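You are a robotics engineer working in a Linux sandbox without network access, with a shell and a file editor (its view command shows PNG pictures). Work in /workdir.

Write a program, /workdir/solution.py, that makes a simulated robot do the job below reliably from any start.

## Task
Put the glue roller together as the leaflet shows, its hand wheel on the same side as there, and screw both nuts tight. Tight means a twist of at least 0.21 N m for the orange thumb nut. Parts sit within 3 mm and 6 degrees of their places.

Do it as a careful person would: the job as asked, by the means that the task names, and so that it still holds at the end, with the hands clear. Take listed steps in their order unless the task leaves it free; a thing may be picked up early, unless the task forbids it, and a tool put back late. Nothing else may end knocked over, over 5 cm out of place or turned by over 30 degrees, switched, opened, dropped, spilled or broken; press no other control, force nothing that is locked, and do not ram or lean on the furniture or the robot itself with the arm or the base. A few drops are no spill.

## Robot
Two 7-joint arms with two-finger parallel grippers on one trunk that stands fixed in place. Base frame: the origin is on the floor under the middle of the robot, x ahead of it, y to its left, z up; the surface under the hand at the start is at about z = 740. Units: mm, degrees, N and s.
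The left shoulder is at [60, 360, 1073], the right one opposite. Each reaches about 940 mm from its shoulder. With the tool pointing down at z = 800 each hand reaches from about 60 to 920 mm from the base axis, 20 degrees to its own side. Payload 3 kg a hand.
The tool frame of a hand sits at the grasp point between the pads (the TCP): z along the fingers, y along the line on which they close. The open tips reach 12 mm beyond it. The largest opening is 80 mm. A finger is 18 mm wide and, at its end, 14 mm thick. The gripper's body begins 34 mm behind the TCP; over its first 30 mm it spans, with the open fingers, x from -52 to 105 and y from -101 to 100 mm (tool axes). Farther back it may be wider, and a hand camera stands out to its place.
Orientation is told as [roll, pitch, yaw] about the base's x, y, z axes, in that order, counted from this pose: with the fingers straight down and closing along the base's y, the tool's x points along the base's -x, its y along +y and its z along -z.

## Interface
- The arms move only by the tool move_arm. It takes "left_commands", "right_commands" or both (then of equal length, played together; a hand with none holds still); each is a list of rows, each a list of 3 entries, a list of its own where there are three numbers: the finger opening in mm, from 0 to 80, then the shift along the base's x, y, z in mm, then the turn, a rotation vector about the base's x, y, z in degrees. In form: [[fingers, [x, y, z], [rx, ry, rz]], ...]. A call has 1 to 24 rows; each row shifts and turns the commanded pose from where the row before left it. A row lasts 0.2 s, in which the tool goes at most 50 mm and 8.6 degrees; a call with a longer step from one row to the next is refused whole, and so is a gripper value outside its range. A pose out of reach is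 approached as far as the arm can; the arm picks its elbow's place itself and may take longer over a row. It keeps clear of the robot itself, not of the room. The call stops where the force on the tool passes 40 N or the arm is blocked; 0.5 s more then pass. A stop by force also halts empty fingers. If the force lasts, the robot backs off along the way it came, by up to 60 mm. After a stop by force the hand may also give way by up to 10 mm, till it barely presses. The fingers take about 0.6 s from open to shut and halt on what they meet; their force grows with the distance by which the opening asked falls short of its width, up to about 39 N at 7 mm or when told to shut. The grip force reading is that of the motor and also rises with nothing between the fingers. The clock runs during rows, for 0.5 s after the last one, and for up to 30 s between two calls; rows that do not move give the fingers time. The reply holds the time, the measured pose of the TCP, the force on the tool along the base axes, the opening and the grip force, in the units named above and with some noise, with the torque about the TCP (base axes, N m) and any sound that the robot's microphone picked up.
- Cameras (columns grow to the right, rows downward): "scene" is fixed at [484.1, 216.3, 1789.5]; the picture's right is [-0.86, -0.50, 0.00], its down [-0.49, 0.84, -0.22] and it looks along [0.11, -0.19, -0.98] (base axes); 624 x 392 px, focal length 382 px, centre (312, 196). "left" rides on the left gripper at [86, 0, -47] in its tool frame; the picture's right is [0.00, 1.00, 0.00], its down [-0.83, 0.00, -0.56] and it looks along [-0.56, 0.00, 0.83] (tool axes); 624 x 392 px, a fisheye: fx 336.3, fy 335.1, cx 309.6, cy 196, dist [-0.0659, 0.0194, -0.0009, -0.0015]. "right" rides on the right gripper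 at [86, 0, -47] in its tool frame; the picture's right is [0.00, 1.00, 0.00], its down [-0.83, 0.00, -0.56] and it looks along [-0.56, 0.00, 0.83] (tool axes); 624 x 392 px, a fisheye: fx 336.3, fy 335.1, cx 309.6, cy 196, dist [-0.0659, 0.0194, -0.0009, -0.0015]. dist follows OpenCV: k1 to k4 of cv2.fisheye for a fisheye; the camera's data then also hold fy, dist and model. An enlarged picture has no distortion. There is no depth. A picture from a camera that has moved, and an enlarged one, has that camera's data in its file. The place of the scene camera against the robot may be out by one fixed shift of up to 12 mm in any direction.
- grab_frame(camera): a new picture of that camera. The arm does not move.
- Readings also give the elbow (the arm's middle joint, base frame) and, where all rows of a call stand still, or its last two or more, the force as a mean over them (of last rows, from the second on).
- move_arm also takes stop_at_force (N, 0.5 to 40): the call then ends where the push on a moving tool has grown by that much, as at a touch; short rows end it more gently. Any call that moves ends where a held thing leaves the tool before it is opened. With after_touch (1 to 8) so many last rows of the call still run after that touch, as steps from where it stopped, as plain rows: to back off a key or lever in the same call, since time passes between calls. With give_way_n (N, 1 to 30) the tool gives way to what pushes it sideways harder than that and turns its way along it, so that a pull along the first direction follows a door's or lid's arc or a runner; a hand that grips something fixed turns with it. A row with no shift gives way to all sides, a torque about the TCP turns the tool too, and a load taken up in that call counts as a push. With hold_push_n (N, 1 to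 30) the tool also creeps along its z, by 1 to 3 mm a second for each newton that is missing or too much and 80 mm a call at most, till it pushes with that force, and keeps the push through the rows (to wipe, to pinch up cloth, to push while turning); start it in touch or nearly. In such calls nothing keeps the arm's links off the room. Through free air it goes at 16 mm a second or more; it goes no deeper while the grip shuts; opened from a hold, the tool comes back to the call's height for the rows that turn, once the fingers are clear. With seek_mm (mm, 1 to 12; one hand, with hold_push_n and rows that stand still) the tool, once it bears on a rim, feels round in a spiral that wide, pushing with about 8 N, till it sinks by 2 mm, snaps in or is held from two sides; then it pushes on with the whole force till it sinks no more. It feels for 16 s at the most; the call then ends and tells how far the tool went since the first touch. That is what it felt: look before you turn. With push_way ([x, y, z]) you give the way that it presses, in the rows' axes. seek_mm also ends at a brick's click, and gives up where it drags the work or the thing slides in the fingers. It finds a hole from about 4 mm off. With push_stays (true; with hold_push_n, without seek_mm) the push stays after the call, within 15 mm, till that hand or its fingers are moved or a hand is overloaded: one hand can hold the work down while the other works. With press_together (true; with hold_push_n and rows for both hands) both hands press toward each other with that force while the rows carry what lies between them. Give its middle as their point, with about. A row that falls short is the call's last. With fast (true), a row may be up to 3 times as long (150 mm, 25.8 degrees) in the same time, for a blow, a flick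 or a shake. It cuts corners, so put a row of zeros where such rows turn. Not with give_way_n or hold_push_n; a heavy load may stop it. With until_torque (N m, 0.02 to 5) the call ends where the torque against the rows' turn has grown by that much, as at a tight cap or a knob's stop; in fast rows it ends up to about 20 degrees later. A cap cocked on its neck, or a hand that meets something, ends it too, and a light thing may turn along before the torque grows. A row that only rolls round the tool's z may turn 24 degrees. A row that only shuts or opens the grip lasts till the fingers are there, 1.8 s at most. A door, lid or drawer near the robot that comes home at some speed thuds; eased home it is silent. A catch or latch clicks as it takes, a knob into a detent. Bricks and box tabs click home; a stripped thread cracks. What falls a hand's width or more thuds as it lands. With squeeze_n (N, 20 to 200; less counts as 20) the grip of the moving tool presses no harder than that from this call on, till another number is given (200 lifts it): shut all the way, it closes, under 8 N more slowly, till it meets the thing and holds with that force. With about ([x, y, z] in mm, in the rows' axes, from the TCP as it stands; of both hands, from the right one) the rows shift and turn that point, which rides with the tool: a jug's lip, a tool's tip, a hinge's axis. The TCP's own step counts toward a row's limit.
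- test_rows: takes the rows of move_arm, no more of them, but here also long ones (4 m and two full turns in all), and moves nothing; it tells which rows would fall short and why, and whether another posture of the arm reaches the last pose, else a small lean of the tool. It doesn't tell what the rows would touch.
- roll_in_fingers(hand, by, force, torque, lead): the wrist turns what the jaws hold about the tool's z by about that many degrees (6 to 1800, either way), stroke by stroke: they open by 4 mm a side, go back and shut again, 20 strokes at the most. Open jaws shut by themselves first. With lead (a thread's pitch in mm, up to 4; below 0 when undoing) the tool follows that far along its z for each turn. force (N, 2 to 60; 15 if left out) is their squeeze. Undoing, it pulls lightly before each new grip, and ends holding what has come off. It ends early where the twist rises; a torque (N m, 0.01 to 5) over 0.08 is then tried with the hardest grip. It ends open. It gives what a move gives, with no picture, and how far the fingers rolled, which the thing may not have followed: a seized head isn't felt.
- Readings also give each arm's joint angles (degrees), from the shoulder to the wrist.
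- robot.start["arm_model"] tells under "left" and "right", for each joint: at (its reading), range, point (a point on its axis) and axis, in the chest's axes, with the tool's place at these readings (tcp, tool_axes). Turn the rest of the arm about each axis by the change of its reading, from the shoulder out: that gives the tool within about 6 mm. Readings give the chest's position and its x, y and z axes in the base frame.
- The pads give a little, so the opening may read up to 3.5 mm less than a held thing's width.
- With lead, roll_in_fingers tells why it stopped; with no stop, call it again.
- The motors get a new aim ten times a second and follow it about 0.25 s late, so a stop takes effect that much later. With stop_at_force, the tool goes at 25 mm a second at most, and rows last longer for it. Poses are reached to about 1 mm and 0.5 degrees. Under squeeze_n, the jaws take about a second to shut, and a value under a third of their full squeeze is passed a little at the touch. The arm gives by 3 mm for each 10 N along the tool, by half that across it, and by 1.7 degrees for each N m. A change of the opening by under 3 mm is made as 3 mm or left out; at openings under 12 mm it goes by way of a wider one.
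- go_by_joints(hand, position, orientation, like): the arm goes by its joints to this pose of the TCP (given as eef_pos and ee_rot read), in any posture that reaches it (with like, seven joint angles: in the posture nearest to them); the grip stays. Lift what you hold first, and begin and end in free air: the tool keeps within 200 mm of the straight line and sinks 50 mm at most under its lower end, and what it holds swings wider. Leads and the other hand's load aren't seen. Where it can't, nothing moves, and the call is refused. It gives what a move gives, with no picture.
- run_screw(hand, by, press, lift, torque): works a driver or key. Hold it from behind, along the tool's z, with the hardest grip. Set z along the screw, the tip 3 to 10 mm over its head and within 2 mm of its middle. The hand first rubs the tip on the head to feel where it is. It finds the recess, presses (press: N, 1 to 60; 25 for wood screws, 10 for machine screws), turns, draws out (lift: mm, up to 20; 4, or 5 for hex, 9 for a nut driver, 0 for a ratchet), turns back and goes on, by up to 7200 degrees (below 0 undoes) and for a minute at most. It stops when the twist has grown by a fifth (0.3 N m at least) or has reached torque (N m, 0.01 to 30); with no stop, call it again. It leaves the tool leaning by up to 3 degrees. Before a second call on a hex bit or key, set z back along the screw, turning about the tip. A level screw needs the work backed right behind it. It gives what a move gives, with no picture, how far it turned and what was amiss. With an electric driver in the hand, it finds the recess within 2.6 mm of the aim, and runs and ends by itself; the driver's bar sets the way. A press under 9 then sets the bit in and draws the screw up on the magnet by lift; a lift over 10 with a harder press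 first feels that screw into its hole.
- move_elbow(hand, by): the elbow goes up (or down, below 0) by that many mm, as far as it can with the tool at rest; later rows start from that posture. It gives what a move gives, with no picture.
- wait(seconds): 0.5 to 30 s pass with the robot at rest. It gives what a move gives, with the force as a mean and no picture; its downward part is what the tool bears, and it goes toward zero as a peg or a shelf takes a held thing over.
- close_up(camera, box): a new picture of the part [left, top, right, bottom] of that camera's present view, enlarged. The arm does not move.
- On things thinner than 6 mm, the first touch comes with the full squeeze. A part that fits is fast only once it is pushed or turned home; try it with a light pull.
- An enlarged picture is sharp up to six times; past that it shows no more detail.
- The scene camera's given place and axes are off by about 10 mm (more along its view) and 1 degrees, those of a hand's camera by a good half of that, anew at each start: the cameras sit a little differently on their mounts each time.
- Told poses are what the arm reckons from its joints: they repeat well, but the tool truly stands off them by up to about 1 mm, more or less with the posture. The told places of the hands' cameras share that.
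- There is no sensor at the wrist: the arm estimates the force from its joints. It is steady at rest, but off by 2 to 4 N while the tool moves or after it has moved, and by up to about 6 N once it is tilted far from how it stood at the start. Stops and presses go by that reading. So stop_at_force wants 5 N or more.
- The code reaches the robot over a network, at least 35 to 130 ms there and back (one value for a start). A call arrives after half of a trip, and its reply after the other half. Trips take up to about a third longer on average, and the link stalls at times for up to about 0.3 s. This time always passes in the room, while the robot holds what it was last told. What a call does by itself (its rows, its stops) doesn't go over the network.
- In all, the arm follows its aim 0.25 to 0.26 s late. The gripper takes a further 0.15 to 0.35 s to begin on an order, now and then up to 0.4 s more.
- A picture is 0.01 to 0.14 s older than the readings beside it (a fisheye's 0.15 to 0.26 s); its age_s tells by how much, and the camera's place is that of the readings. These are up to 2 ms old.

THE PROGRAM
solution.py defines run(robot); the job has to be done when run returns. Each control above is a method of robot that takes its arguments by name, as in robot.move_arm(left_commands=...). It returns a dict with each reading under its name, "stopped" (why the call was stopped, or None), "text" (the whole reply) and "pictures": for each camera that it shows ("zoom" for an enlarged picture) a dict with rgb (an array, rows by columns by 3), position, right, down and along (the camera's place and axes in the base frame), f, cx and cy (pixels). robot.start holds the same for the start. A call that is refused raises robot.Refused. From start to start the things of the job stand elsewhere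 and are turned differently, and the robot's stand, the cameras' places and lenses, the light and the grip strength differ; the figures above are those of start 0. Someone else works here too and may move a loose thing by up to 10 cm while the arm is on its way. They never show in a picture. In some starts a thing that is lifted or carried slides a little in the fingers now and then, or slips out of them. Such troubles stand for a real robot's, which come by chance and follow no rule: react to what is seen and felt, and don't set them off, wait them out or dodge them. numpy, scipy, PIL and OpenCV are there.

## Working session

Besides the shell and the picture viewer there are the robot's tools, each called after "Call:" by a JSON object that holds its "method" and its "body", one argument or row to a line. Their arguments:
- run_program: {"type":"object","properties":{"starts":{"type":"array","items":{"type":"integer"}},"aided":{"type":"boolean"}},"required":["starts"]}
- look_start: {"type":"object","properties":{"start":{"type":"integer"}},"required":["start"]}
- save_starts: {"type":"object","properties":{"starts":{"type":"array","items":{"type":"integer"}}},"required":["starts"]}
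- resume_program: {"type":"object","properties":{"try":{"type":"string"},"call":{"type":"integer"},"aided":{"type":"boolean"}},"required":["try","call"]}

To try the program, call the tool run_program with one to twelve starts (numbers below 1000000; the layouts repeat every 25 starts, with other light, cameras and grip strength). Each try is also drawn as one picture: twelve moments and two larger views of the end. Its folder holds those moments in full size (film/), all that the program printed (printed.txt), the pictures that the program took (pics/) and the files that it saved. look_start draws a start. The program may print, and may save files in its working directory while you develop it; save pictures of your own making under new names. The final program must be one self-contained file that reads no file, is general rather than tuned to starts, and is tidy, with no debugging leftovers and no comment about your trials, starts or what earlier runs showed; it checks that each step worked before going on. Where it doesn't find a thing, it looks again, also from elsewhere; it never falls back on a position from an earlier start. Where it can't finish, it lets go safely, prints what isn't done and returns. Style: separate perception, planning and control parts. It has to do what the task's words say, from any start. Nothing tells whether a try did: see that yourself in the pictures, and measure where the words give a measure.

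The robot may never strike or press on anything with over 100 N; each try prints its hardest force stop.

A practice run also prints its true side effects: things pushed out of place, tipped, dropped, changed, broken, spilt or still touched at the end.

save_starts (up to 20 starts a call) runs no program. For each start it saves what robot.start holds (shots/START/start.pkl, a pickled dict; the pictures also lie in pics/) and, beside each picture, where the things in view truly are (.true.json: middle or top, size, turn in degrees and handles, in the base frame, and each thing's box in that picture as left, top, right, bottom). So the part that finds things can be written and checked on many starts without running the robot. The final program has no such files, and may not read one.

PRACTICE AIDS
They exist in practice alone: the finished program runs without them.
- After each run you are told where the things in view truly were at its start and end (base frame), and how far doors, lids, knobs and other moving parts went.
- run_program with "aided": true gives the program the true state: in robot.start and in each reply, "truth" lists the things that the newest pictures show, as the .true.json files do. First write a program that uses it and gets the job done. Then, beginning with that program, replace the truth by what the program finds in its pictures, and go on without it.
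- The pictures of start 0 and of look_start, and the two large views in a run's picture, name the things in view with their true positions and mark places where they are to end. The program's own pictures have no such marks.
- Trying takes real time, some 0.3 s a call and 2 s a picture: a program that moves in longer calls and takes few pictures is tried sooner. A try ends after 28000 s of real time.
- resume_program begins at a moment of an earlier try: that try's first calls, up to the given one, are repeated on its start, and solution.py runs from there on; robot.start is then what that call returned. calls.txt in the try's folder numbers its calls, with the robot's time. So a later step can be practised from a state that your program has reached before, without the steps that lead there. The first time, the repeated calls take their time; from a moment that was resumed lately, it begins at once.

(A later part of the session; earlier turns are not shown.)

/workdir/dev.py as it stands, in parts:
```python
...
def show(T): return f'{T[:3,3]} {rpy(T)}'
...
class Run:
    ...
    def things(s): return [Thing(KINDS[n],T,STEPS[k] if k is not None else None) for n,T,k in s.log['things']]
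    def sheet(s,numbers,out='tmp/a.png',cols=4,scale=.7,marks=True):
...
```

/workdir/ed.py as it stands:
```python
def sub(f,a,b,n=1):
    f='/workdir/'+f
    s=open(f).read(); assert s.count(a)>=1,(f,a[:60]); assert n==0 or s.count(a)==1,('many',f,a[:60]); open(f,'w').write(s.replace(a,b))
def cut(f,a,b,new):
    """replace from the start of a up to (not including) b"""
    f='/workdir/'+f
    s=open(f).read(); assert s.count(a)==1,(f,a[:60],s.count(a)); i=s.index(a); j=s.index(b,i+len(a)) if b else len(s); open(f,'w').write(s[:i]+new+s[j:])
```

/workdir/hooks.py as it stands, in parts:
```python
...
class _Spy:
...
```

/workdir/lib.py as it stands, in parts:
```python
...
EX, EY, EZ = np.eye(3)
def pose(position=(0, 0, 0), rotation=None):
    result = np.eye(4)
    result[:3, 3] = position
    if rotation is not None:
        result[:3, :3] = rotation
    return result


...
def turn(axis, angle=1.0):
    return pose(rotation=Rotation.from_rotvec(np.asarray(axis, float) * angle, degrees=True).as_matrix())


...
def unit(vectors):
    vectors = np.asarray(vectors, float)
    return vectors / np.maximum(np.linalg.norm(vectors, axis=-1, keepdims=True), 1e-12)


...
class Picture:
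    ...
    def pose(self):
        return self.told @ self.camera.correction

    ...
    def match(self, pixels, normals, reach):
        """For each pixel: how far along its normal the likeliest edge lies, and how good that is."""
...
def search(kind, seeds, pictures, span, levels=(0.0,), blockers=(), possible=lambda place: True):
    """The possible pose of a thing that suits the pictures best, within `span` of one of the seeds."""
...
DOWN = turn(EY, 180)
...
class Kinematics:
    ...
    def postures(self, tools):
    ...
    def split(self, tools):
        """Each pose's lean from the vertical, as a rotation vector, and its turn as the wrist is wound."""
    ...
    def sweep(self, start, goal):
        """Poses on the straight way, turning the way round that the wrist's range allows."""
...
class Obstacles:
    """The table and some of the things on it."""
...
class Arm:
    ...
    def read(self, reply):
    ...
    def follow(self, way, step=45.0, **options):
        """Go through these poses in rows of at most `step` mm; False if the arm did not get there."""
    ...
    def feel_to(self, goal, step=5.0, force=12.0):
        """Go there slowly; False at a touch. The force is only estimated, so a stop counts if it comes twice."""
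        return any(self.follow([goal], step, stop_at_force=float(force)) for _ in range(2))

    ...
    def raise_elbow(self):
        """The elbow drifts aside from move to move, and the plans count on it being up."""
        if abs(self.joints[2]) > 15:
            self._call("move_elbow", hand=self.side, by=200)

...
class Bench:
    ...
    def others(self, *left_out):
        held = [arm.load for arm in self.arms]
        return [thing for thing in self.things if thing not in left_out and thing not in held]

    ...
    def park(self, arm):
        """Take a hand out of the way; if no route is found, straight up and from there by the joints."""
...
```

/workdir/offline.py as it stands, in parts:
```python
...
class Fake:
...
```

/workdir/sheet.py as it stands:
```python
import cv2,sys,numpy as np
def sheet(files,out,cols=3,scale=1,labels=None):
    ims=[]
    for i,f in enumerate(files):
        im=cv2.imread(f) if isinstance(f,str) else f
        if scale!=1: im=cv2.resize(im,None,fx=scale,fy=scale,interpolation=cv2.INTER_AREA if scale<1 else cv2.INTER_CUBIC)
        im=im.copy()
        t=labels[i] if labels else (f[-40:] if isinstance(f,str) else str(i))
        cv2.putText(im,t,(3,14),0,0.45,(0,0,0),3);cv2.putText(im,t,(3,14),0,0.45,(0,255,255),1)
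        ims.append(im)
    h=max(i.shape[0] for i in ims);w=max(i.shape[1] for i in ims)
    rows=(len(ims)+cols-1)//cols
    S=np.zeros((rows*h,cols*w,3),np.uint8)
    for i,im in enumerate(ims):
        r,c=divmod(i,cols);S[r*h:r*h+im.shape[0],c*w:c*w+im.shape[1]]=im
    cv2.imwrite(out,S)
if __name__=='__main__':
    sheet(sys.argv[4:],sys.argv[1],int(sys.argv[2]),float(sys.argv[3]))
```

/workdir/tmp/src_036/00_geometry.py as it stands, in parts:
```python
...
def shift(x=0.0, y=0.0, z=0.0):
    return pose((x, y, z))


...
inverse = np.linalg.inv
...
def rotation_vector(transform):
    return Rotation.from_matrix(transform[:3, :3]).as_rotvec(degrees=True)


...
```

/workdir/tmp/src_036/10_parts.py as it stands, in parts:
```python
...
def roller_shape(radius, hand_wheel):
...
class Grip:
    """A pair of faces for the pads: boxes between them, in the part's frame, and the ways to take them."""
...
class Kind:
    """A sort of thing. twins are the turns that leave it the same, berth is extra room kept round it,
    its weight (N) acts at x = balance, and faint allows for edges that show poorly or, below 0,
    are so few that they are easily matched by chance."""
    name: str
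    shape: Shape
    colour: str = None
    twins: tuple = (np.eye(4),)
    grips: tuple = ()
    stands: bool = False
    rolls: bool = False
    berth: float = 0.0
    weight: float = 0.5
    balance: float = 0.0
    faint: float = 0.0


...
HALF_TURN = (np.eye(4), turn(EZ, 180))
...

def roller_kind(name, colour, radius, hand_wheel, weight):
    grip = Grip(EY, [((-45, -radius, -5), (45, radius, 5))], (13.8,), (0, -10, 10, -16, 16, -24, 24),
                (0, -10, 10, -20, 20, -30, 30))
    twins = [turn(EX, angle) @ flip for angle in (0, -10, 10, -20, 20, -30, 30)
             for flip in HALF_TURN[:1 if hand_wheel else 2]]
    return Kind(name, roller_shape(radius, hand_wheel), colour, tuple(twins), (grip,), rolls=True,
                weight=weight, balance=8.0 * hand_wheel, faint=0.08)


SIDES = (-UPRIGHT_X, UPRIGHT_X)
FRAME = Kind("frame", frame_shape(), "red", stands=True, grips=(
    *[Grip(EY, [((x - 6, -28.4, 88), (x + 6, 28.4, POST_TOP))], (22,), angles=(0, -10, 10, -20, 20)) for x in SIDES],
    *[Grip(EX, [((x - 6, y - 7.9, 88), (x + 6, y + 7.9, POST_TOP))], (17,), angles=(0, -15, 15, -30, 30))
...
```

```bash
cd /workdir && cat > tmp/s.py <<'E'
from dev import *
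r=Run('038_start216')
r.sheet([128,129,143,144],cols=4,scale=.7)
for t in r.things(): print(t.kind.name,show(t.pose),t.step is not None)
r=Run('038_start212')
for t in r.things(): print(t.kind.name,show(t.pose),t.step is not None)
E
./py tmp/s.py; grep -n "^4[4-5][0-9] " runs/038_start216/moves.txt | cut -c1-300; sed -n 1,200p src/00_geometry.py | grep -n "def \|class "
```

```text
frame [665.74  -2.62 740.  ] [  0.     0.   -88.53] False
leaflet [925.31 -16.05 740.  ] [  0.     0.   -86.97] False
roller board [708.13 249.71 740.  ] [  0.     0.   -89.74] False
bearing board [ 707.21 -290.52  740.  ] [ 0.    0.   89.92] False
thumb nut [ 863.   -372.95  740.  ] [ -0.     0.   126.56] False
blue cap [ 796.81 -320.54  756.63] [ 0.    0.   89.83] False
thumb nut [ 643.55 -412.72  748.  ] [  0.     0.   -16.93] False
bronze bearing [663.9   69.35 783.  ] [  0.     0.   -88.53] True
blue cap [ 624.73 -341.55  756.62] [-0.    0.   33.17] False
bridge bar [ 713.78 -382.53  752.  ] [  0.     0.   -89.96] False
nylon bearing [663.9   69.35 813.5 ] [  0.     0.   -88.53] True
feed table [ 572.71 -193.97  747.44] [  4.85  -5.56 -40.98] False
rubber roller [710.6  259.87 772.55] [ -0.    -0.21 -89.87] False
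glue trough [665.74  -2.62 750.  ] [  0.     0.   -88.53] True
steel roller [665.74  -2.62 792.  ] [  0.     0.   -88.53] True
bridge bar [ 543.51 -312.09  744.  ] [ 0.    0.   60.27] False
bronze bearing [667.58 -74.6  783.  ] [  0.     0.   -88.53] True
nylon bearing [880.61  28.5  749.6 ] [-114.45  -90.      0.  ] False
frame [690.36   1.49 740.  ] [  0.     0.   -64.98] False
leaflet [905.66  -2.45 740.  ] [  0.     0.   -82.49] False
roller board [682.9  285.78 740.  ] [  0.     0.   -93.24] False
bearing board [ 707.94 -290.67  740.  ] [ 0.    0.   89.91] False
thumb nut [ 668.93 -335.79  748.  ] [ -0.    -0.   137.16] False
feed table [ 612.2  -251.46  748.  ] [ -0.    -0.   159.07] False
bronze bearing [720.8  -63.75 783.  ] [  0.     0.   -64.98] True
nylon bearing [ 675.67 -400.94  769.5 ] [  -0.      0.   -135.01] False
bronze bearing [659.91  66.74 783.  ] [  0.     0.   -64.98] True
blue cap [ 810.95 -319.29  756.63] [ 0.   -0.    1.46] False
bridge bar [ 783.12 -255.59  752.  ] [-0.   -0.   42.57] False
nylon bearing [ 768.22 -173.86  769.5 ] [  0.     0.   -25.14] False
blue cap [ 855.83 -274.02  748.63] [  0.    -0.   -30.53] False
thumb nut [ 571.79 -405.3   745.42] [ 40.37 -15.06 -75.31] False
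bridge bar [ 877.19 -355.16  744.  ] [  0.    -0.   -93.43] False
rubber roller [685.77 296.14 772.31] [-0.   -0.11 86.88] False
glue trough [690.36   1.49 750.  ] [  0.     0.   -64.98] True
214:441 r 3 [ -0.7  -0.3 -14.9] [ 0.1  0.2 -0.6] open 37 {'stop_at_force': 12.0} | at [ 826.9 -258.5  813.7] lag [-0.8 -0.1 -0.6] [0.2 0.4 0.1] F [ 1.   0.3 -1.2] M [ 0.3  0.1 -0.1] -0.09 gap 36.8 q [  5  58   2  69  10  49 -66] 
215:442 r 5 [  0.   0. -21.] [-0. -0.  0.] open 37 {'stop_at_force': 12.0} | at [ 827.7 -258.4  793.3] lag [-0.  0. -0.] [0.1 0.3 0. ] F [0.9 0.7 0. ] M [ 0.   0.1 -0.1] -0.14 gap 36.8 q [  5  60   2  68  10  48 -66] 
216:443 r 3 [ 0.  0. -4.] [-0.  0.  0.] open 37 {'stop_at_force': 7.0} | at [ 827.7 -258.4  789.7] lag [-0.   0.   0.4] [0.2 0.4 0.1] F [0.1 0.4 0.3] M [ 0.1 -0.1 -0.1] -0.08 gap 36.8 q [  5  60   2  67  10  48 -66] 
217:444 r 1 [0 0 0] [0 0 0] open 0 {} | at [ 827.6 -258.3  789.8] lag [-0.1  0.1  0.5] [ 0.2  0.4 -0.4] F [ 0.1  0.7 -0.3] M [ 0.1 -0.1 -0. ] -0.01 gap 18.9 q [  5  60   2  68  10  48 -65] 
218:445 r 4 [0. 0. 6.] [-0.  0.  0.] open 0 {} | at [ 827.4 -258.4  795.1] lag [-0.3  0.  -0.2] [ 0.1  0.3 -0.5] F [ 0.3  0.9 -0.1] M [-0.1 -0.  -0.2] -0.24 gap 18.9 q [  5  60   2  68  10  48 -65] 
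219:446 r 4 [ 0.  0. 34.] [-0.  0.  0.] open 0 {} | at [ 827.3 -258.6  829.4] lag [-0.4 -0.2  0.1] [ 0.2  0.4 -0.4] F [ 1.4 -0.1 -1.8] M [ 0.   0.1 -0.2] -0.24 gap 18.9 q [  6  56   0  69  11  50 -66] 
220:449 r 19 [-167.7  327.9  107.1] [ -0.6  -0.4 -62.7] open 0 {} | at [704.  -16.8 936.9] lag [ 44.3 -86.2   0.5] [-0.7  0.7 16.4] F [ 1.7 -0.7 -0.8] M [ 0.3  0.1 -0.2] -0.25 gap 0.0 q [ 37  36 -11  90   7  46   6] stopped in row 16 (r
221:452 r 24 [-243.7 -482.7  108.5] [ -1.6   8.7 -17.8] open 0 {} | at [ 460.6 -498.1 1045.5] lag [10.6 21.9 -4.5] [ 0.  -0.1  0.5] F [ 2.4 -0.8 -1.1] M [ 0.2  0.1 -0.2] -0.21 gap 0.0 q [ 14 -23 -31 143 -14  58  -8] 
222:453 r 1 [-10.5 -21.    4.7] [-0.1  0.4 -0.8] open 0 {} | at [ 450.  -519.5 1050.5] lag [0.  0.5 0.5] [ 0.  -0.  -0.3] F [ 1.8 -1.5 -0.6] M [ 0.3  0.3 -0. ] -0.02 gap 0.0 q [ 12 -24 -32 143 -15  58 -10] 
223:455 r 23 [124.8 519.  -31.1] [-0.  -0.   0.3] open 0 {} | at [ 574.4   -1.3 1018.9] lag [-1.1 -1.4 -0.3] [ 0.   0.  -0.3] F [ 0.9 -1.4 -0.4] M [ 0.4  0.2 -0.1] -0.09 gap 0.0 q [ 25  16  10 105  -4  59  37] 
224:458 r 23 [ 87.3  40.5 -89.8] [  0.1   0.1 160.3] open 0 {} | at [662.6  38.8 930.1] lag [ 1.  -0.4  0.9] [ 0.2 -0.1  0.5] F [ 1.   0.8 -0.3] M [ 0.1  0.1 -0.1] -0.13 gap 0.0 q [  11   44   31   82  -24   61 -115] 
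21:def pose(position=(0, 0, 0), rotation=None):
29:def shift(x=0.0, y=0.0, z=0.0):
33:def turn(axis, angle=1.0):
37:def turn_about(point, axis, angle=1.0):
44:def apply(transform, points):
48:def unit(vectors):
53:def rotation_vector(transform):
57:def angle_between(a, b):
61:def difference(a, b):
67:def heading(transform):
71:def wrap(angle, period=360.0):
75:def nudge(steps):
84:def align(a, b):
92:def blend(a, b, share):
99:def sphere_points(count):
105:def arc(centre, radius, start, end, count):
110:def circle(centre, radius, count=32):
114:def rectangle(x0, x1, y0, y1, radius=0.0):
122:def grid(low, high, spacing):
133:class Solids:
136:    def __init__(self, bodies):
145:    def cloud(self):
156:    def heights(self, points):
159:    def distance(self, points):
163:    def clearance(self, points, enough):
168:    def hides(self, points, eye, skin=0.25):
179:class Shape:
182:    def __init__(self, spacing, bevel=0.0):
186:    def edge(self, a, b, face_a, face_b, place=np.eye(4), drawn=False):
196:    def body(self, points, place=np.eye(4)):
199:    def block(self, outline, low, high, place=np.eye(4)):/workdir/tmp/s.py:4: UserWarning: Gimbal lock detected. Setting third angle to zero since it is not possible to uniquely determine all angles.
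  for t in r.things(): print(t.kind.name,show(t.pose),t.step is not None)
```

View /workdir/tmp/a.png

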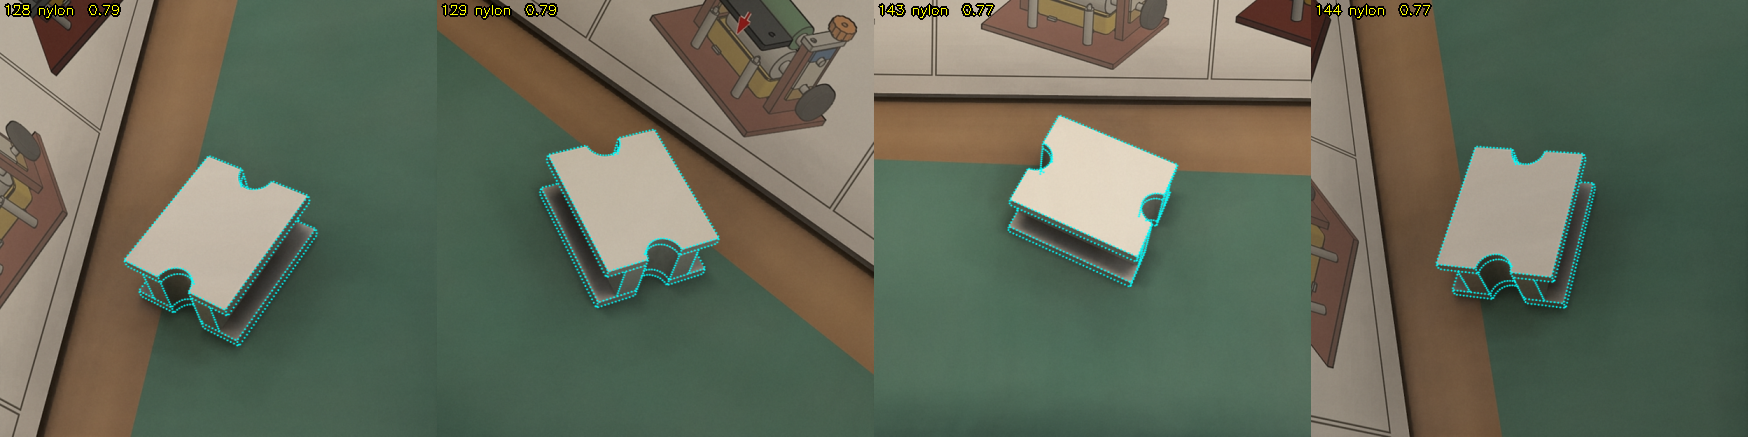

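```bash
cd /workdir && cat > tmp/s.py <<'E'
from offline import *
r=Run('038_start216')
b=Bench(Fake(r.start));b.things=r.things();t=b.things[-1];O=Obstacles(b.others(t))
arm=b.arms[0];K=arm.kinematics;print(K.shoulder,K.upper,K.fore,K.back,K.aside,K.mid_twist,K.free_twist)
out=unit((t.centre-K.shoulder)*(1,1,0))
for lean in (0,10,20,30,40,50,60,70):
  row=[]
  for yaw in range(0,360,45):
    R=turn(np.cross(out,EZ),lean)@turn(EZ,yaw+np.degrees(np.arctan2(out[1],out[0])))@DOWN
    d=np.arange(700,1000,2.)
    tools=np.array([pose(K.shoulder*(1,1,0)+out*x+762*EZ)@R for x in d])
    ok=np.isfinite(K.postures(tools).cost)
    row.append(int(d[ok].max()) if ok.any() else 0)
  print(lean,row)
E
./py tmp/s.py; ./py - <<'E'
import pickle,numpy as np
s=pickle.load(open('/workdir/shots/16/start.pkl','rb'))
print(s['arm_model']['left'])
E
```

```text
[  60.14  359.98 1073.  ] 326.56733392798003 392.76156985259945 207.01023704349575 87.95601783590716 224.96874929464605 150.0
0 [792, 792, 792, 0, 792, 792, 792, 792]
10 [824, 824, 824, 0, 824, 824, 824, 824]
20 [850, 850, 850, 0, 850, 850, 850, 850]
30 [868, 868, 868, 0, 868, 868, 868, 868]
40 [0, 0, 0, 0, 0, 0, 0, 0]
50 [832, 832, 832, 0, 832, 832, 832, 832]
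60 [874, 874, 874, 0, 874, 874, 874, 874]
70 [0, 0, 0, 0, 0, 0, 0, 0]
{'at': [15.78, 12.68, 4.34, 113.0, -1.19, 54.35, 20.67], 'range': [[-164.0, 164.0], [-99.0, 99.0], [-164.0, 164.0], [6.0, 174.0], [-164.0, 164.0], [-33.0, 179.0], [-209.0, 119.0]], 'point': [[60.0, 360.0, 0.0], [60.0, 360.0, 0.0], [126.8, 341.1, 308.3], [202.3, 313.3, 290.2], [539.8, 187.6, 133.5], [539.8, 187.6, 133.5], [622.1, 156.5, 26.5]], 'axis': [[0.0, 0.0, -1.0], [0.2719, 0.9623, 0.0], [-0.2113, 0.0597, -0.9756], [0.3422, 0.9395, -0.0166], [-0.7602, 0.2872, 0.5828], [0.3536, 0.9354, 0.0002], [-0.0002, -0.0002, 1.0]], 'slides': [False, False, False, False, False, False, False], 'tcp': [622.1, 156.5, -73.5], 'tool_axes': [[-1.0, 0.0006, -0.0002], [0.0006, 1.0, 0.0002], [0.0002, 0.0002, -1.0]]}
```

```bash
cd /workdir && cat > tmp/dropstat.py <<'E'
import glob,re
for d in sorted(glob.glob('/workdir/runs/0[23][0-9]_start*')):
    try: L=open(d+'/log.txt').read().split('\n');M={int(l.split()[0]):l for l in open(d+'/moves.txt')}
    except: continue
    last=None
    for i,l in enumerate(L):
        m=re.match(r'\[(\d+) (\d+)s r\d+\] take (\D+) \[(.*?)\]',l)
        if m: last=m
        if 'held thing left' in l and 'STOPPED' in l and last:
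            c=int(l[1:].split()[0]);kind=last.group(3);at=re.search(r'\| at \[(.*?)\]',M.get(c,'| at [?]')).group(1)
            nxt=next((x for x in L[i+1:] if re.search(r'(search|best) '+kind,x) and float(re.search(r'\] (\d\.\d\d) seen',x).group(1))>.55),'')
            f=re.search(r'tint \S+ \[(.*?)\]',nxt)
            print(d.split('/')[-1],kind,'from',last.group(4),'at',at,'->',f and f.group(1))
E
python3 tmp/dropstat.py | cut -c1-200
```

```text
027_start0 glue trough from 588.1 364.1 762.9 at 657.3  69.7 920.3 -> 693.9  36.6 802.1
027_start0 bridge bar from  879.8 -253.8  744.  at  876.  -256.3  796.8 ->  864.9 -262.   744.1
027_start0 thumb nut from  733.1 -265.5  756.5 at  694.7 -151.3  912.7 ->  705.3 -178.1  748.6
027_start2 nylon bearing from  778.7 -134.1  769.5 at  780.2 -139.6  825.  ->  793.6 -153.7  769.9
027_start4 glue trough from 566.  318.3 761.7 at 577.8 271.6 926.  -> 579.8 300.7 748.9
027_start4 bronze bearing from  679.2 -158.6  757.  at  673.  -155.4  812.8 ->  682.5 -160.   756.6
027_start4 bridge bar from  682.  -349.8  752.  at  682.3 -349.5  804.8 ->  682.3 -349.2  751.7
027_start6 bridge bar from  686.2 -265.   752.  at 705.4 -32.4 910.7 -> 685.6 -76.  757.5
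028_start8 steel roller from 844.9 280.8 769.2 at 835.4 286.  916.8 -> 861.2 214.6 767. 
028_start8 nylon bearing from  695.8 -278.5  769.5 at  698.2 -284.9  823.4 ->  696.2 -281.   769.4
028_start8 feed table from  569.1 -201.   759.2 at  584.6 -222.7  808.2 ->  573.4 -201.3  747.4
035_start1 bronze bearing from 611.9 278.9 766.  at 613.  266.6 907.9 -> 613.5 276.8 765.9
035_start1 thumb nut from  568.2 -371.4  749.5 at  734.9 -301.1  841.6 ->  733.  -250.4  765.4
035_start5 bronze bearing from  750.5 -384.2  757.  at  709.5 -198.7  915.3 ->  720.8 -231.9  756.5
035_start5 blue cap from  781.1 -322.4  756.6 at  728.1 -165.5  916.9 ->  741.7 -200.7  756.4
035_start5 bridge bar from  850.4 -308.4  744.  at  847.2 -309.4  795.8 ->  853.5 -309.8  744. 
035_start6 bronze bearing from  563.5 -221.8  752.6 at  646.2 -142.7  801.4 ->  640.2 -139.7  756.8
035_start6 bridge bar from  712.1 -220.8  752.  at 670.5 -22.4 912.8 -> 657.3 -69.8 757.3
037_start104 bridge bar from  715.6 -254.2  752.  at  714.6 -254.5  893.1 ->  714.8 -253.3  752. 
037_start104 bridge bar from  714.8 -253.3  752.  at  724.1 -127.4  910.  ->  725.1 -130.9  751.8
037_start104 feed table from  620.2 -178.5  760.  at  620.2 -178.8  891.9 ->  620.9 -177.4  748.2
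037_start104 feed table from  697.1 -240.6  760.  at  671.9 -198.9  921.8 ->  700.7 -204.   748.4
037_start107 steel roller from 865.5 338.1 768.7 at 860.3 339.4 821.8 -> 857.5 330.8 768. 
037_start107 bridge bar from  672.6 -334.9  752.  at  672.8 -335.2  888.8 ->  666.  -339.7  757. 
037_start111 blue cap from  737.4 -303.   756.6 at  722.6 -238.7  917.  ->  726.4 -245.2  756.6
037_start111 blue cap from  835.6 -240.6  756.6 at  813.7 -203.2  917.3 ->  821.3 -217.8  756.9
038_start202 feed table from  595.1 -178.9  760.  at  623.6 -165.7  901.2 ->  597.8 -178.8  748.1
038_start202 feed table from  597.8 -178.8  760.  at  625.2 -164.7  811.9 ->  600.1 -178.7  748. 
038_start209 glue trough from 663.5 232.2 762.9 at 663.4 118.5 921.  -> 667.4 145.8 748.5
038_start212 steel roller from 825.5 340.4 768.7 at 834.9 334.  926.1 -> 910.5 255.1 762.5
038_start216 nylon bearing from  829.6 -254.9  769.5 at 704.  -16.8 936.9 -> 880.7  28.6 750.2
038_start218 bronze bearing from  809.4 -450.5  749.  at  815.5 -451.3  799.6 ->  809.5 -449.   748.6
038_start218 bridge bar from  668.4 -321.9  752.  at  706.4 -164.4  911.7 ->  701.4 -191.1  752.1
```

```bash
cd /workdir && cat ex_job.py res.py; sed -n 130,178p src/00_geometry.py; cp -r src tmp/src_038
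cat > tmp/ex_reach.py <<'E'
def run(robot):
    robot=_Spy(robot);b=Bench(robot);arm=b.arms[0];K=arm.kinematics
    b.park(b.arms[1])
    out=unit(np.array([1,.25,0]));az=np.degrees(np.arctan2(out[1],out[0]))
    for lean in (30,36,42,48,54):
        R=turn(np.cross(out,EZ),lean)@turn(EZ,az)@DOWN
        at=lambda d,z:pose(K.shoulder*(1,1,0)+out*d+z*EZ)@R
        arm.aim=arm.tool;arm.follow(K.sweep(arm.aim,at(760,960)),35);arm.raise_elbow()
        for d in (868,876,882,888,894):
            # same shoulder distance as at table height, but higher up
            ang=np.radians(5);v=np.array([d,762-1073.]);v=np.array([[np.cos(ang),-np.sin(ang)],[np.sin(ang),np.cos(ang)]])@v
            Rr=turn(np.cross(out,EZ),5)@R
            goal=pose(K.shoulder+out*v[0]+v[1]*EZ)@Rr
            ok=arm.follow([shift(z=60)@goal],25);ok2=arm.feel_to(goal)
            _say(lean,d,ok,ok2,'model',K.postures([goal]).cost,'lag',arm.tool[:3,3]-goal[:3,3],rotation_vector(arm.tool@inverse(goal)),arm.joints,arm.force)
            arm.aim=arm.tool
    arm.follow([shift(-150,0,80)@arm.aim])
E
python3 build.py hooks.py tmp/ex_reach.py
```

```text
def run(robot):
    job = Job(_Spy(robot)); bench = job.bench
    try:
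        if '_BLOB' in globals(): _restore(bench, _BLOB)
        else: job.persist(bench.survey, 3)
        _state(bench, 'surveyed')
        if not any(t.step for t in bench.things): job.persist(job.bring_frame_near, 8)
        _state(bench, 'dragged')
        for k, step in enumerate(STEPS):
            if not any(t.step is step for t in bench.things):
                job.persist(partial(job.advance, step), 10 if '_BLOB' not in globals() else 6)
                _state(bench, f'step{k}')
            job.steps_left.remove(step)
    except Exception:
        _tb.print_exc(file=_sys.stdout, limit=-3)
    try: job.withdraw()
    except Exception: _tb.print_exc(file=_sys.stdout, limit=-3)
    _dump(bench)
    _say('left', len(job.steps_left))
"""res.py RUN STATE files...: build with that state embedded. STATE 'end:CALL[:k]' takes the last dump, with step k done"""
import sys,pickle,base64,glob,subprocess
d=(glob.glob(f'/workdir/runs/{sys.argv[1]}') or sorted(glob.glob(f'/workdir/runs/{sys.argv[1]}*')))[-1];log=pickle.load(open(d+'/log.pkl','rb'))
if sys.argv[2].startswith('end'):
    from lib import *
    a=sys.argv[2].split(':');s=list(log['states'].values())[-1];s['call']=int(a[1]);T=s['things']=list(log['things'])
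    for v in s['arms'].values(): v['aim']=None
    for k in map(int,a[2:]):
        seat=[t[1] for t in T if t[0]=='frame'][0]@STEPS[k].seat
        i=min((i for i,t in enumerate(T) if t[0]==STEPS[k].kind.name),key=lambda i:difference(T[i][1],seat)[0]);T[i]=(T[i][0],seat,k)
else: s=log['states'][sys.argv[2]]
open('/workdir/tmp/blob.py','w').write(f'_BLOB = {base64.b64encode(pickle.dumps(s))!r}\n')
subprocess.run(['python3','build.py','hooks.py','tmp/blob.py']+sys.argv[3:]);print(d,'call',s['call'])
DIRECTIONS = sphere_points(400)


class Solids:
    """A union of convex bodies, each given by the points that span it."""

    def __init__(self, bodies):
        self.bodies = [np.asarray(body, float) for body in bodies]
        planes = [np.unique(ConvexHull(body).equations.round(5), axis=0) for body in self.bodies]
        self.starts = np.cumsum([0] + [len(p) for p in planes[:-1]])
        self.planes = np.vstack(planes).astype(np.float32)
        self.corners = np.vstack(self.bodies)
        self.low, self.high = self.corners.min(0), self.corners.max(0)

    @cached_property
    def cloud(self):
        """Points along the bodies' edges."""
        lines = []
        for body in self.bodies:
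            pairs = {tuple(sorted(pair)) for face in ConvexHull(body).simplices
                     for pair in itertools.combinations(face, 2)}
            lines += [np.linspace(body[a], body[b], int(np.linalg.norm(body[a] - body[b]) / 4) + 2)
                      for a, b in pairs]
        points = np.vstack([self.corners] + lines)
        return points[np.unique(np.floor(points / 2.5), axis=0, return_index=True)[1]]

    def heights(self, points):
        return self.planes[:, :3] @ np.asarray(points, np.float32).T + self.planes[:, 3:]

    def distance(self, points):
        """Lower bound of each point's distance, negative inside."""
        return np.maximum.reduceat(self.heights(points), self.starts).min(0)

    def clearance(self, points, enough):
        """Least distance of the points, or `enough` if all are farther."""
        near = points[((points > self.low - enough) & (points < self.high + enough)).all(1)]
        return min(enough, float(self.distance(near).min())) if len(near) else enough

    def hides(self, points, eye, skin=0.25):
        """Whether the line from each point to the eye runs through a body."""
        near = self.heights(points) + skin
        rate = self.heights(eye[None]) + skin - near
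        rate[np.abs(rate) < 1e-6] = 1e-6
        meet = -near / rate
        enter = np.maximum.reduceat(np.where(rate < 0, meet, 0), self.starts)
        leave = np.minimum.reduceat(np.where(rate > 0, meet, 1), self.starts)
        return (np.maximum(enter, 0) < np.minimum(leave, 1)).any(0)
```

Call:
{"method": "run_program", "body": {
  "starts": [216]
}}

```text
start 216: the program ran to its end; ended at 118 s after 75 calls; force stops 0; side effects: none; picture: runs/039_start216/film.png
truly, at the start (base frame, mm): glue roller frame middle [774.0, -20.0, 804.0], turned -110.0 degrees; glue trough middle [567.0, 293.0, 762.0], turned 118.0 degrees; steel glue roller middle [798.0, 247.0, 778.0], turned -90.0 degrees; rubber pressure roller middle [710.0, 260.0, 772.0], turned -90.0 degrees; bronze bottom bearing middle [700.0, -228.0, 757.0], turned -87.0 degrees; tall nylon bearing middle [835.0, -187.0, 769.0], turned -129.0 degrees; blue cap bearing middle [796.0, -321.0, 757.0], turned -90.0 degrees; bridge bar middle [543.0, -312.0, 744.0], turned 60.0 degrees; bronze bottom bearing middle [854.0, -318.0, 753.0], turned 144.0 degrees; tall nylon bearing middle [829.0, -255.0, 769.0], turned -24.0 degrees; blue cap bearing middle [624.0, -342.0, 757.0], turned -147.0 degrees; bridge bar middle [713.0, -383.0, 752.0], turned -90.0 degrees; feed table middle [570.0, -194.0, 759.0], turned -41.0 degrees; orange thumb nut middle [643.0, -413.0, 756.0], turned 118.0 degrees; orange thumb nut middle [862.0, -374.0, 748.0], turned 52.0 degrees; roller board middle [708.0, 250.0, 761.0], turned -90.0 degrees
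truly, at the end (base frame, mm): glue roller frame middle [774.0, -20.0, 804.0], turned -110.0 degrees; glue trough middle [567.0, 293.0, 762.0], turned 118.0 degrees; steel glue roller middle [798.0, 247.0, 778.0], turned -90.0 degrees; rubber pressure roller middle [710.0, 260.0, 772.0], turned -90.0 degrees; bronze bottom bearing middle [700.0, -228.0, 757.0], turned -87.0 degrees; tall nylon bearing middle [835.0, -187.0, 769.0], turned -129.0 degrees; blue cap bearing middle [796.0, -321.0, 757.0], turned -90.0 degrees; bridge bar middle [543.0, -312.0, 744.0], turned 60.0 degrees; bronze bottom bearing middle [854.0, -318.0, 753.0], turned 144.0 degrees; tall nylon bearing middle [829.0, -255.0, 769.0], turned -24.0 degrees; blue cap bearing middle [624.0, -342.0, 757.0], turned -147.0 degrees; bridge bar middle [713.0, -383.0, 752.0], turned -90.0 degrees; feed table middle [570.0, -194.0, 759.0], turned -41.0 degrees; orange thumb nut middle [643.0, -413.0, 756.0], turned 118.0 degrees; orange thumb nut middle [862.0, -374.0, 748.0], turned 52.0 degrees; roller board middle [708.0, 250.0, 761.0], turned -90.0 degrees
```

```bash
cd /workdir && cut -c1-220 runs/039_start216/log.txt
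```

```text
[4 12s r8] 30 868 True True model [1.8] lag [-0.3  0.3  0.7] [0.1 0.1 0.2] [-12.4  74.7  -3.2  45.    4.3  25.6  -1.5] [0.2 0.5 1.6]
[6 16s r10] 30 876 True True model [inf] lag [-0.1 -0.4 -0.7] [-0.1 -0.2 -0.4] [-13.1  81.4  -2.6  32.8   4.1  30.8  -1.8] [0.5 0.3 0.4]
[8 19s r12]    TEXT left hand out of reach, approached as far as the arm can: row 9 (row 9: the arm is stretched; short by 5.0 mm and 0.0 degrees)
[9 20s r13]    TEXT left hand out of reach, approached as far as the arm can: row 3 (row 3: the arm is stretched; short by 5.0 mm and 0.0 degrees)
[9 20s r13] 30 882 True False model [inf] lag [-2.9 -0.3 14.6] [0.2 0.  0.2] [-13.8  81.8  -0.7  29.4   0.5  33.8   0.1] [1.  1.  0.7]
[10 22s r14]    TEXT left hand out of reach, approached as far as the arm can: row 2 (row 2: the arm is stretched; short by 24.0 mm and 0.0 degrees)
[11 22s r15]    TEXT left hand out of reach, approached as far as the arm can: row 2 (row 2: the arm is stretched; short by 4.0 mm and 0.0 degrees)
[12 23s r15]    TEXT left hand out of reach, approached as far as the arm can: row 2 (row 2: the arm is stretched; short by 5.0 mm and 0.0 degrees)
[12 23s r15] 30 888 False False model [inf] lag [-6.8 -1.5 27.6] [-0.1 -0.3  0.1] [-14.   79.9   0.   31.2   0.2  33.7   0.1] [ 0.3 -0.3  1.6]
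[13 24s r16]    TEXT left hand out of reach, approached as far as the arm can: row 1 (row 1: the arm is stretched; short by 13.0 mm and 0.0 degrees)
[14 25s r17]    TEXT left hand out of reach, approached as far as the arm can: row 2 (row 2: the arm is stretched; short by 6.0 mm and 0.0 degrees)
[15 26s r17]    TEXT left hand out of reach, approached as far as the arm can: row 2 (row 2: the arm is stretched; short by 6.0 mm and 0.0 degrees)
[15 26s r17] 30 894 False False model [inf] lag [-13.2  -3.4  24. ] [-0.1 -0.2  0.1] [-14.   79.3  -0.1  32.6   0.2  32.8   0.1] [-0.3  0.4  1.3]
[18 34s r22] 36 868 True True model [2.7] lag [1.1 0.  0.1] [-0.1  0.3 -0.3] [-14.1  73.5   0.2  50.3   0.4  15.5  -0.8] [1.  0.  1.9]
[20 38s r24] 36 876 True True model [2.8] lag [-0.1  0.1  0.2] [0.  0.  0.2] [-13.8  76.4  -0.4  44.9   0.5  17.7   0. ] [-0.1  0.6  3.3]
[22 43s r27] 36 882 True True model [inf] lag [-0.5  0.1  0.1] [ 0.  -0.1  0.2] [-13.9  80.   -0.5  38.1   0.6  20.8   0. ] [ 0.1 -0.8 -0.7]
[24 47s r30]    TEXT left hand out of reach, approached as far as the arm can: row 13 (row 13: the arm is stretched; short by 5.0 mm and 0.0 degrees)
[25 48s r31]    TEXT left hand out of reach, approached as far as the arm can: row 1 (row 1: the arm is stretched; short by 4.0 mm and 0.0 degrees)
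[25 48s r31] 36 888 True False model [inf] lag [-2.3 -0.6  3. ] [ 0.  -0.1 -0.3] [-14.   85.6  -0.1  27.2   0.7  26.1  -0.8] [0.5 1.7 1.1]
[27 51s r33]    TEXT left hand out of reach, approached as far as the arm can: row 4 (row 4: the arm is stretched; short by 6.0 mm and 0.0 degrees)
[28 52s r34]    TEXT left hand out of reach, approached as far as the arm can: row 4 (row 4: the arm is stretched; short by 5.0 mm and 0.0 degrees)
[28 52s r34] 36 894 True False model [inf] lag [-4.2 -1.  32.1] [-0.   0.1  0.2] [-13.9  80.5  -0.3  32.1   0.2  26.4   0.2] [1.1 0.3 1.5]
[31 59s r38] 42 868 True True model [inf] lag [ 0.2 -0.3 -0. ] [-0.1  0.1  0.1] [-13.9  73.3  -0.2  54.3   0.5   5.5  -0.1] [1.3 0.4 1.3]
[33 64s r41] 42 876 True True model [inf] lag [ 0.  -0.2 -0. ] [-0.1  0.1  0.1] [-13.9  76.2  -0.2  48.5   0.5   8.3  -0.1] [ 0.9 -0.3  1.6]
[35 68s r43] 42 882 True True model [inf] lag [0.1 0.3 0.1] [ 0.3 -0.2  0.1] [-13.7  79.2  -0.7  43.1   0.4  10.4   0.1] [0.5 0.8 1.7]
[37 72s r46] 42 888 True True model [inf] lag [ 0.1  0.4 -0.1] [-0.1  0.1 -0.4] [-14.2  84.    0.5  33.8   0.5  15.3  -1.2] [0.5 1.1 0. ]
[39 76s r49]    TEXT left hand out of reach, approached as far as the arm can: row 11 (row 11: the arm is stretched; short by 6.0 mm and 0.0 degrees)
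[40 77s r49]    TEXT left hand out of reach, approached as far as the arm can: row 2 (row 2: the arm is stretched; short by 4.0 mm and 0.0 degrees)
[40 77s r49] 42 894 True False model [inf] lag [-2.5 -0.3  7.1] [-0.1  0.1  0.1] [-14.   87.4  -0.3  26.4   0.5  19.3  -0.1] [0.1 1.1 0.6]
[42 86s r55]    TEXT left hand out of reach, approached as far as the arm can: row 14 (row 14: joint 7 at its end (1 is at the shoulder); short by 2.0 mm and 5.0 degrees)
[44 88s r56]    TEXT left hand out of reach, approached as far as the arm can: row 1 (row 1: joint 7 at its end (1 is at the shoulder); short by 6.0 mm and 4.0 degrees)
[45 89s r57]    TEXT left hand out of reach, approached as far as the arm can: row 2 (row 2: joint 7 at its end (1 is at the shoulder); short by 6.0 mm and 3.0 degrees)
[46 90s r58]    TEXT left hand out of reach, approached as far as the arm can: row 1 (row 1: joint 7 at its end (1 is at the shoulder); short by 3.0 mm and 2.0 degrees)
[46 90s r58] 48 868 False False model [inf] lag [-86.6 -22.6  88. ] [-58.8 -12.5  49.2] [ -37.2   49.2   22.5   83.7  -91.4    5.9 -208.9] [1.4 0.1 1. ]
[47 90s r58]    TEXT left hand out of reach, approached as far as the arm can: row 1 (row 1: joint 7 at its end (1 is at the shoulder); short by 9.0 mm and 7.0 degrees)
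[48 91s r59]    TEXT left hand out of reach, approached as far as the arm can: row 1 (row 1: joint 7 at its end (1 is at the shoulder); short by 3.0 mm and 2.0 degrees)
[49 92s r59]    TEXT left hand out of reach, approached as far as the arm can: row 1 (row 1: joint 7 at its end (1 is at the shoulder); short by 3.0 mm and 2.0 degrees)
[49 92s r59] 48 876 False False model [inf] lag [-91.6 -23.7  84.6] [-56.5 -12.9  47.1] [ -32.    48.8   15.3   82.1  -91.4    2.6 -207.7] [ 0.7  0.1 -0.4]
[50 93s r60]    TEXT left hand out of reach, approached as far as the arm can: row 1 (row 1: joint 7 at its end (1 is at the shoulder); short by 9.0 mm and 7.0 degrees)
[51 94s r61]    TEXT left hand out of reach, approached as far as the arm can: row 1 (row 1: joint 7 at its end (1 is at the shoulder); short by 3.0 mm and 2.0 degrees)
[52 94s r61]    TEXT left hand out of reach, approached as far as the arm can: row 1 (row 1: joint 7 at its end (1 is at the shoulder); short by 3.0 mm and 2.0 degrees)
[52 94s r61] 48 882 False False model [inf] lag [-94.5 -24.3  81. ] [-54.4 -12.5  45.2] [ -28.6   49.1   10.5   80.9  -89.2    0.4 -209.9] [-0.6  1.   0. ]
[53 95s r62]    TEXT left hand out of reach, approached as far as the arm can: row 1 (row 1: joint 7 at its end (1 is at the shoulder); short by 11.0 mm and 7.0 degrees)
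[54 96s r62]    TEXT left hand out of reach, approached as far as the arm can: row 1 (row 1: joint 7 at its end (1 is at the shoulder); short by 3.0 mm and 2.0 degrees)
[55 97s r62]    TEXT left hand out of reach, approached as far as the arm can: row 1 (row 1: joint 7 at its end (1 is at the shoulder); short by 3.0 mm and 2.0 degrees)
[55 97s r62] 48 888 False False model [inf] lag [-97.4 -25.5  77.3] [-52.4 -12.6  43.4] [ -25.6   49.8    6.4   79.2  -90.7   -1.3 -208.6] [0.  1.8 0.6]
[56 98s r63]    TEXT left hand out of reach, approached as far as the arm can: row 1 (row 1: joint 7 at its end (1 is at the shoulder); short by 11.0 mm and 7.0 degrees)
[57 99s r63]    TEXT left hand out of reach, approached as far as the arm can: row 1 (row 1: joint 7 at its end (1 is at the shoulder); short by 3.0 mm and 2.0 degrees)
[58 99s r64]    TEXT left hand out of reach, approached as far as the arm can: row 1 (row 1: joint 7 at its end (1 is at the shoulder); short by 3.0 mm and 2.0 degrees)
[58 99s r64] 48 894 False False model [inf] lag [-100.2  -26.9   74.3] [-50.5 -12.8  41.5] [ -21.1   50.6   -0.1   77.4  -90.1   -4.1 -207.6] [-0.3  1.   0.9]
[60 104s r67]    TEXT left hand out of reach, approached as far as the arm can: row 5 (row 5: joint 7 at its end (1 is at the shoulder); short by 23.0 mm and 1.0 degrees)
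[61 105s r68]    TEXT left hand out of reach, approached as far as the arm can: row 3 (row 3: joint 6, 7 at its end (1 is at the shoulder); short by 6.0 mm and 0.0 degrees)
[62 106s r69]    TEXT left hand out of reach, approached as far as the arm can: row 2 (row 2: joint 7 at its end (1 is at the shoulder); short by 6.0 mm and 0.0 degrees)
[62 106s r69] 54 868 False False model [inf] lag [-38.   -8.7  67.7] [-0.1  0.8  0.1] [  -6.2   79.8  -50.    26.6 -107.6  -27.1 -207.2] [0.8 2.4 1.2]
[63 107s r69]    TEXT left hand out of reach, approached as far as the arm can: row 1 (row 1: joint 7 at its end (1 is at the shoulder); short by 23.0 mm and 0.0 degrees)
[64 109s r70]    TEXT left hand out of reach, approached as far as the arm can: row 2 (row 2: joint 7 at its end (1 is at the shoulder); short by 6.0 mm and 0.0 degrees)
[65 110s r71]    TEXT left hand out of reach, approached as far as the arm can: row 2 (row 2: joint 7 at its end (1 is at the shoulder); short by 6.0 mm and 0.0 degrees)
[65 110s r71] 54 876 False False model [inf] lag [-43.5 -11.5  59.6] [-0.1  0.5  0.2] [  -5.7   79.9  -49.5   28.2 -105.4  -25.9 -209.9] [-0.4  1.1  1.7]
[66 110s r72]    TEXT left hand out of reach, approached as far as the arm can: row 1 (row 1: joint 7 at its end (1 is at the shoulder); short by 17.0 mm and 0.0 degrees)
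[67 112s r72]    TEXT left hand out of reach, approached as far as the arm can: row 2 (row 2: joint 7 at its end (1 is at the shoulder); short by 7.0 mm and 0.0 degrees)
[68 112s r73]    TEXT left hand out of reach, approached as far as the arm can: row 1 (row 1: joint 7 at its end (1 is at the shoulder); short by 3.0 mm and 0.0 degrees)
[68 112s r73] 54 882 False False model [inf] lag [-48.  -12.6  54. ] [ 0.1 -0.2  0.3] [  -6.5   81.4  -49.9   25.7 -106.2  -25.2 -208.1] [0.7 0.7 2.4]
[69 113s r74]    TEXT left hand out of reach, approached as far as the arm can: row 1 (row 1: joint 7 at its end (1 is at the shoulder); short by 18.0 mm and 0.0 degrees)
[70 114s r74]    TEXT left hand out of reach, approached as far as the arm can: row 1 (row 1: joint 7 at its end (1 is at the shoulder); short by 4.0 mm and 0.0 degrees)
[71 114s r75]    TEXT left hand out of reach, approached as far as the arm can: row 1 (row 1: joint 7 at its end (1 is at the shoulder); short by 4.0 mm and 0.0 degrees)
[71 114s r75] 54 888 False False model [inf] lag [-52.5 -13.5  50.1] [ 0.2 -0.4  0.3] [  -6.4   81.3  -49.2   26.6 -105.2  -24.4 -209.9] [-0.3  1.6  2.5]
[72 115s r75]    TEXT left hand out of reach, approached as far as the arm can: row 1 (row 1: joint 7 at its end (1 is at the shoulder); short by 20.0 mm and 0.0 degrees)
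[73 116s r75]    TEXT left hand out of reach, approached as far as the arm can: row 1 (row 1: joint 7 at its end (1 is at the shoulder); short by 4.0 mm and 0.0 degrees)
[74 117s r76]    TEXT left hand out of reach, approached as far as the arm can: row 1 (row 1: joint 7 at its end (1 is at the shoulder); short by 4.0 mm and 0.0 degrees)
[74 117s r76] 54 894 False False model [inf] lag [-57.4 -14.8  46.9] [ 0.3 -0.6  0.5] [  -6.6   81.7  -49.1   26.3 -105.1  -23.9 -209.9] [-0.5 -0.1  1.2]
[75 118s r77]    TEXT left hand out of reach, approached as far as the arm can: row 1 (row 1: joint 4 at its end (1 is at the shoulder); short by 23.0 mm and 0.0 degrees)
```

```bash
cd /workdir && cat > tmp/e.py <<'E'
from ed import *
sub('src/10_parts.py','''    """A sort of thing. twins are the turns that leave it the same, berth is extra room kept round it,
    its weight (N) acts at x = balance, and faint allows for edges that show poorly or, below 0,
    are so few that they are easily matched by chance."""''','''    """A sort of thing. twins are the turns that leave it the same, grips serve to lift it and handles to
    slide it, berth is extra room kept round it, its weight (N) acts at x = balance, and faint allows for
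    edges that show poorly or, below 0, are so few that they are easily matched by chance."""''')
sub('src/10_parts.py','''    grips: tuple = ()
    stands''','''    grips: tuple = ()
    handles: tuple = ()
    stands''')
cut('src/10_parts.py','def roller_kind','SIDES =','''def roller_kind(name, colour, radius, hand_wheel, weight):
    grip = Grip(EY, [((-45, -radius, -5), (45, radius, 5))], (13.8,), (0, -10, 10, -16, 16, -24, 24, -34, 34),
                (0, -10, 10, -20, 20, -30, 30, -38, 38))
    handles = [Grip(EY, [((x - 12, -5, -2), (x + 12, 5, 2))], (9,), (0, -6, 6), grip.angles) for x in (-76, 76)]
    handles += [Grip(EX, [((100, -15, 11), (112, 15, 25))], (11,), angles=(0,))] * hand_wheel
    twins = [turn(EX, angle) @ flip for angle in (0, -10, 10, -20, 20, -30, 30)
             for flip in HALF_TURN[:1 if hand_wheel else 2]]
    return Kind(name, roller_shape(radius, hand_wheel), colour, tuple(twins), (grip,), tuple(handles), rolls=True,
                weight=weight, balance=8.0 * hand_wheel, faint=0.08)


''')
sub('src/10_parts.py','"red", stands=True, grips=(','"red", stands=True, handles=(')
E
cat ed.py; grep -n "grasps_of\|\.grips" src/*.py hooks.py drops.py offline.py
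```

```text
def sub(f,a,b,n=1):
    f='/workdir/'+f
    s=open(f).read(); assert s.count(a)>=1,(f,a[:60]); assert n==0 or s.count(a)==1,('many',f,a[:60]); open(f,'w').write(s.replace(a,b))
def cut(f,a,b,new):
    """replace from the start of a up to (not including) b"""
    f='/workdir/'+f
    s=open(f).read(); assert s.count(a)==1,(f,a[:60],s.count(a)); i=s.index(a); j=s.index(b,i+len(a)) if b else len(s); open(f,'w').write(s[:i]+new+s[j:])
src/32_grasps.py:60:def grasps_of(kind):
src/32_grasps.py:62:    for grip in kind.grips:
src/32_grasps.py:280:    options = [(grasps_of(kind), ways_to_rest(kind) + [[thing.pose]]), (rough_grasps(thing), [[thing.pose]])]
src/34_drag.py:47:        self.loose = np.array([thing.centre[:2] for thing in self.others if thing.kind.grips]).reshape(-1, 2)
src/34_drag.py:105:            grasps = [grasp for grasp in grasps_of(FRAME) if grasp.tool[0, 3] * handle[0] > 0]
src/70_job.py:79:        grasps = wary_of(self.tried, step.kind, grasps_of(step.kind))
src/70_job.py:102:        plan = plan_transfer(self.bench.arms, grasps_of(NUT), site, site)
drops.py:29:        p=plan_transfer(b.arms,grasps_of(step.kind),lying_site(t,b.others(t)),seat_site(step,b.frame,b.others(t)))
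drops.py:41:    print({k.name:len(grasps_of(k)) for k in KINDS.values() if k.grips})
offline.py:28:            plans=[(plan_transfer(b.arms,grasps_of(step.kind),lying_site(t,b.others(t)),seat_site(step,b.frame,b.others(t))),t) for t in loose]
offline.py:39:    print({k.name:len(grasps_of(k)) for k in KINDS.values() if k.grips})
```

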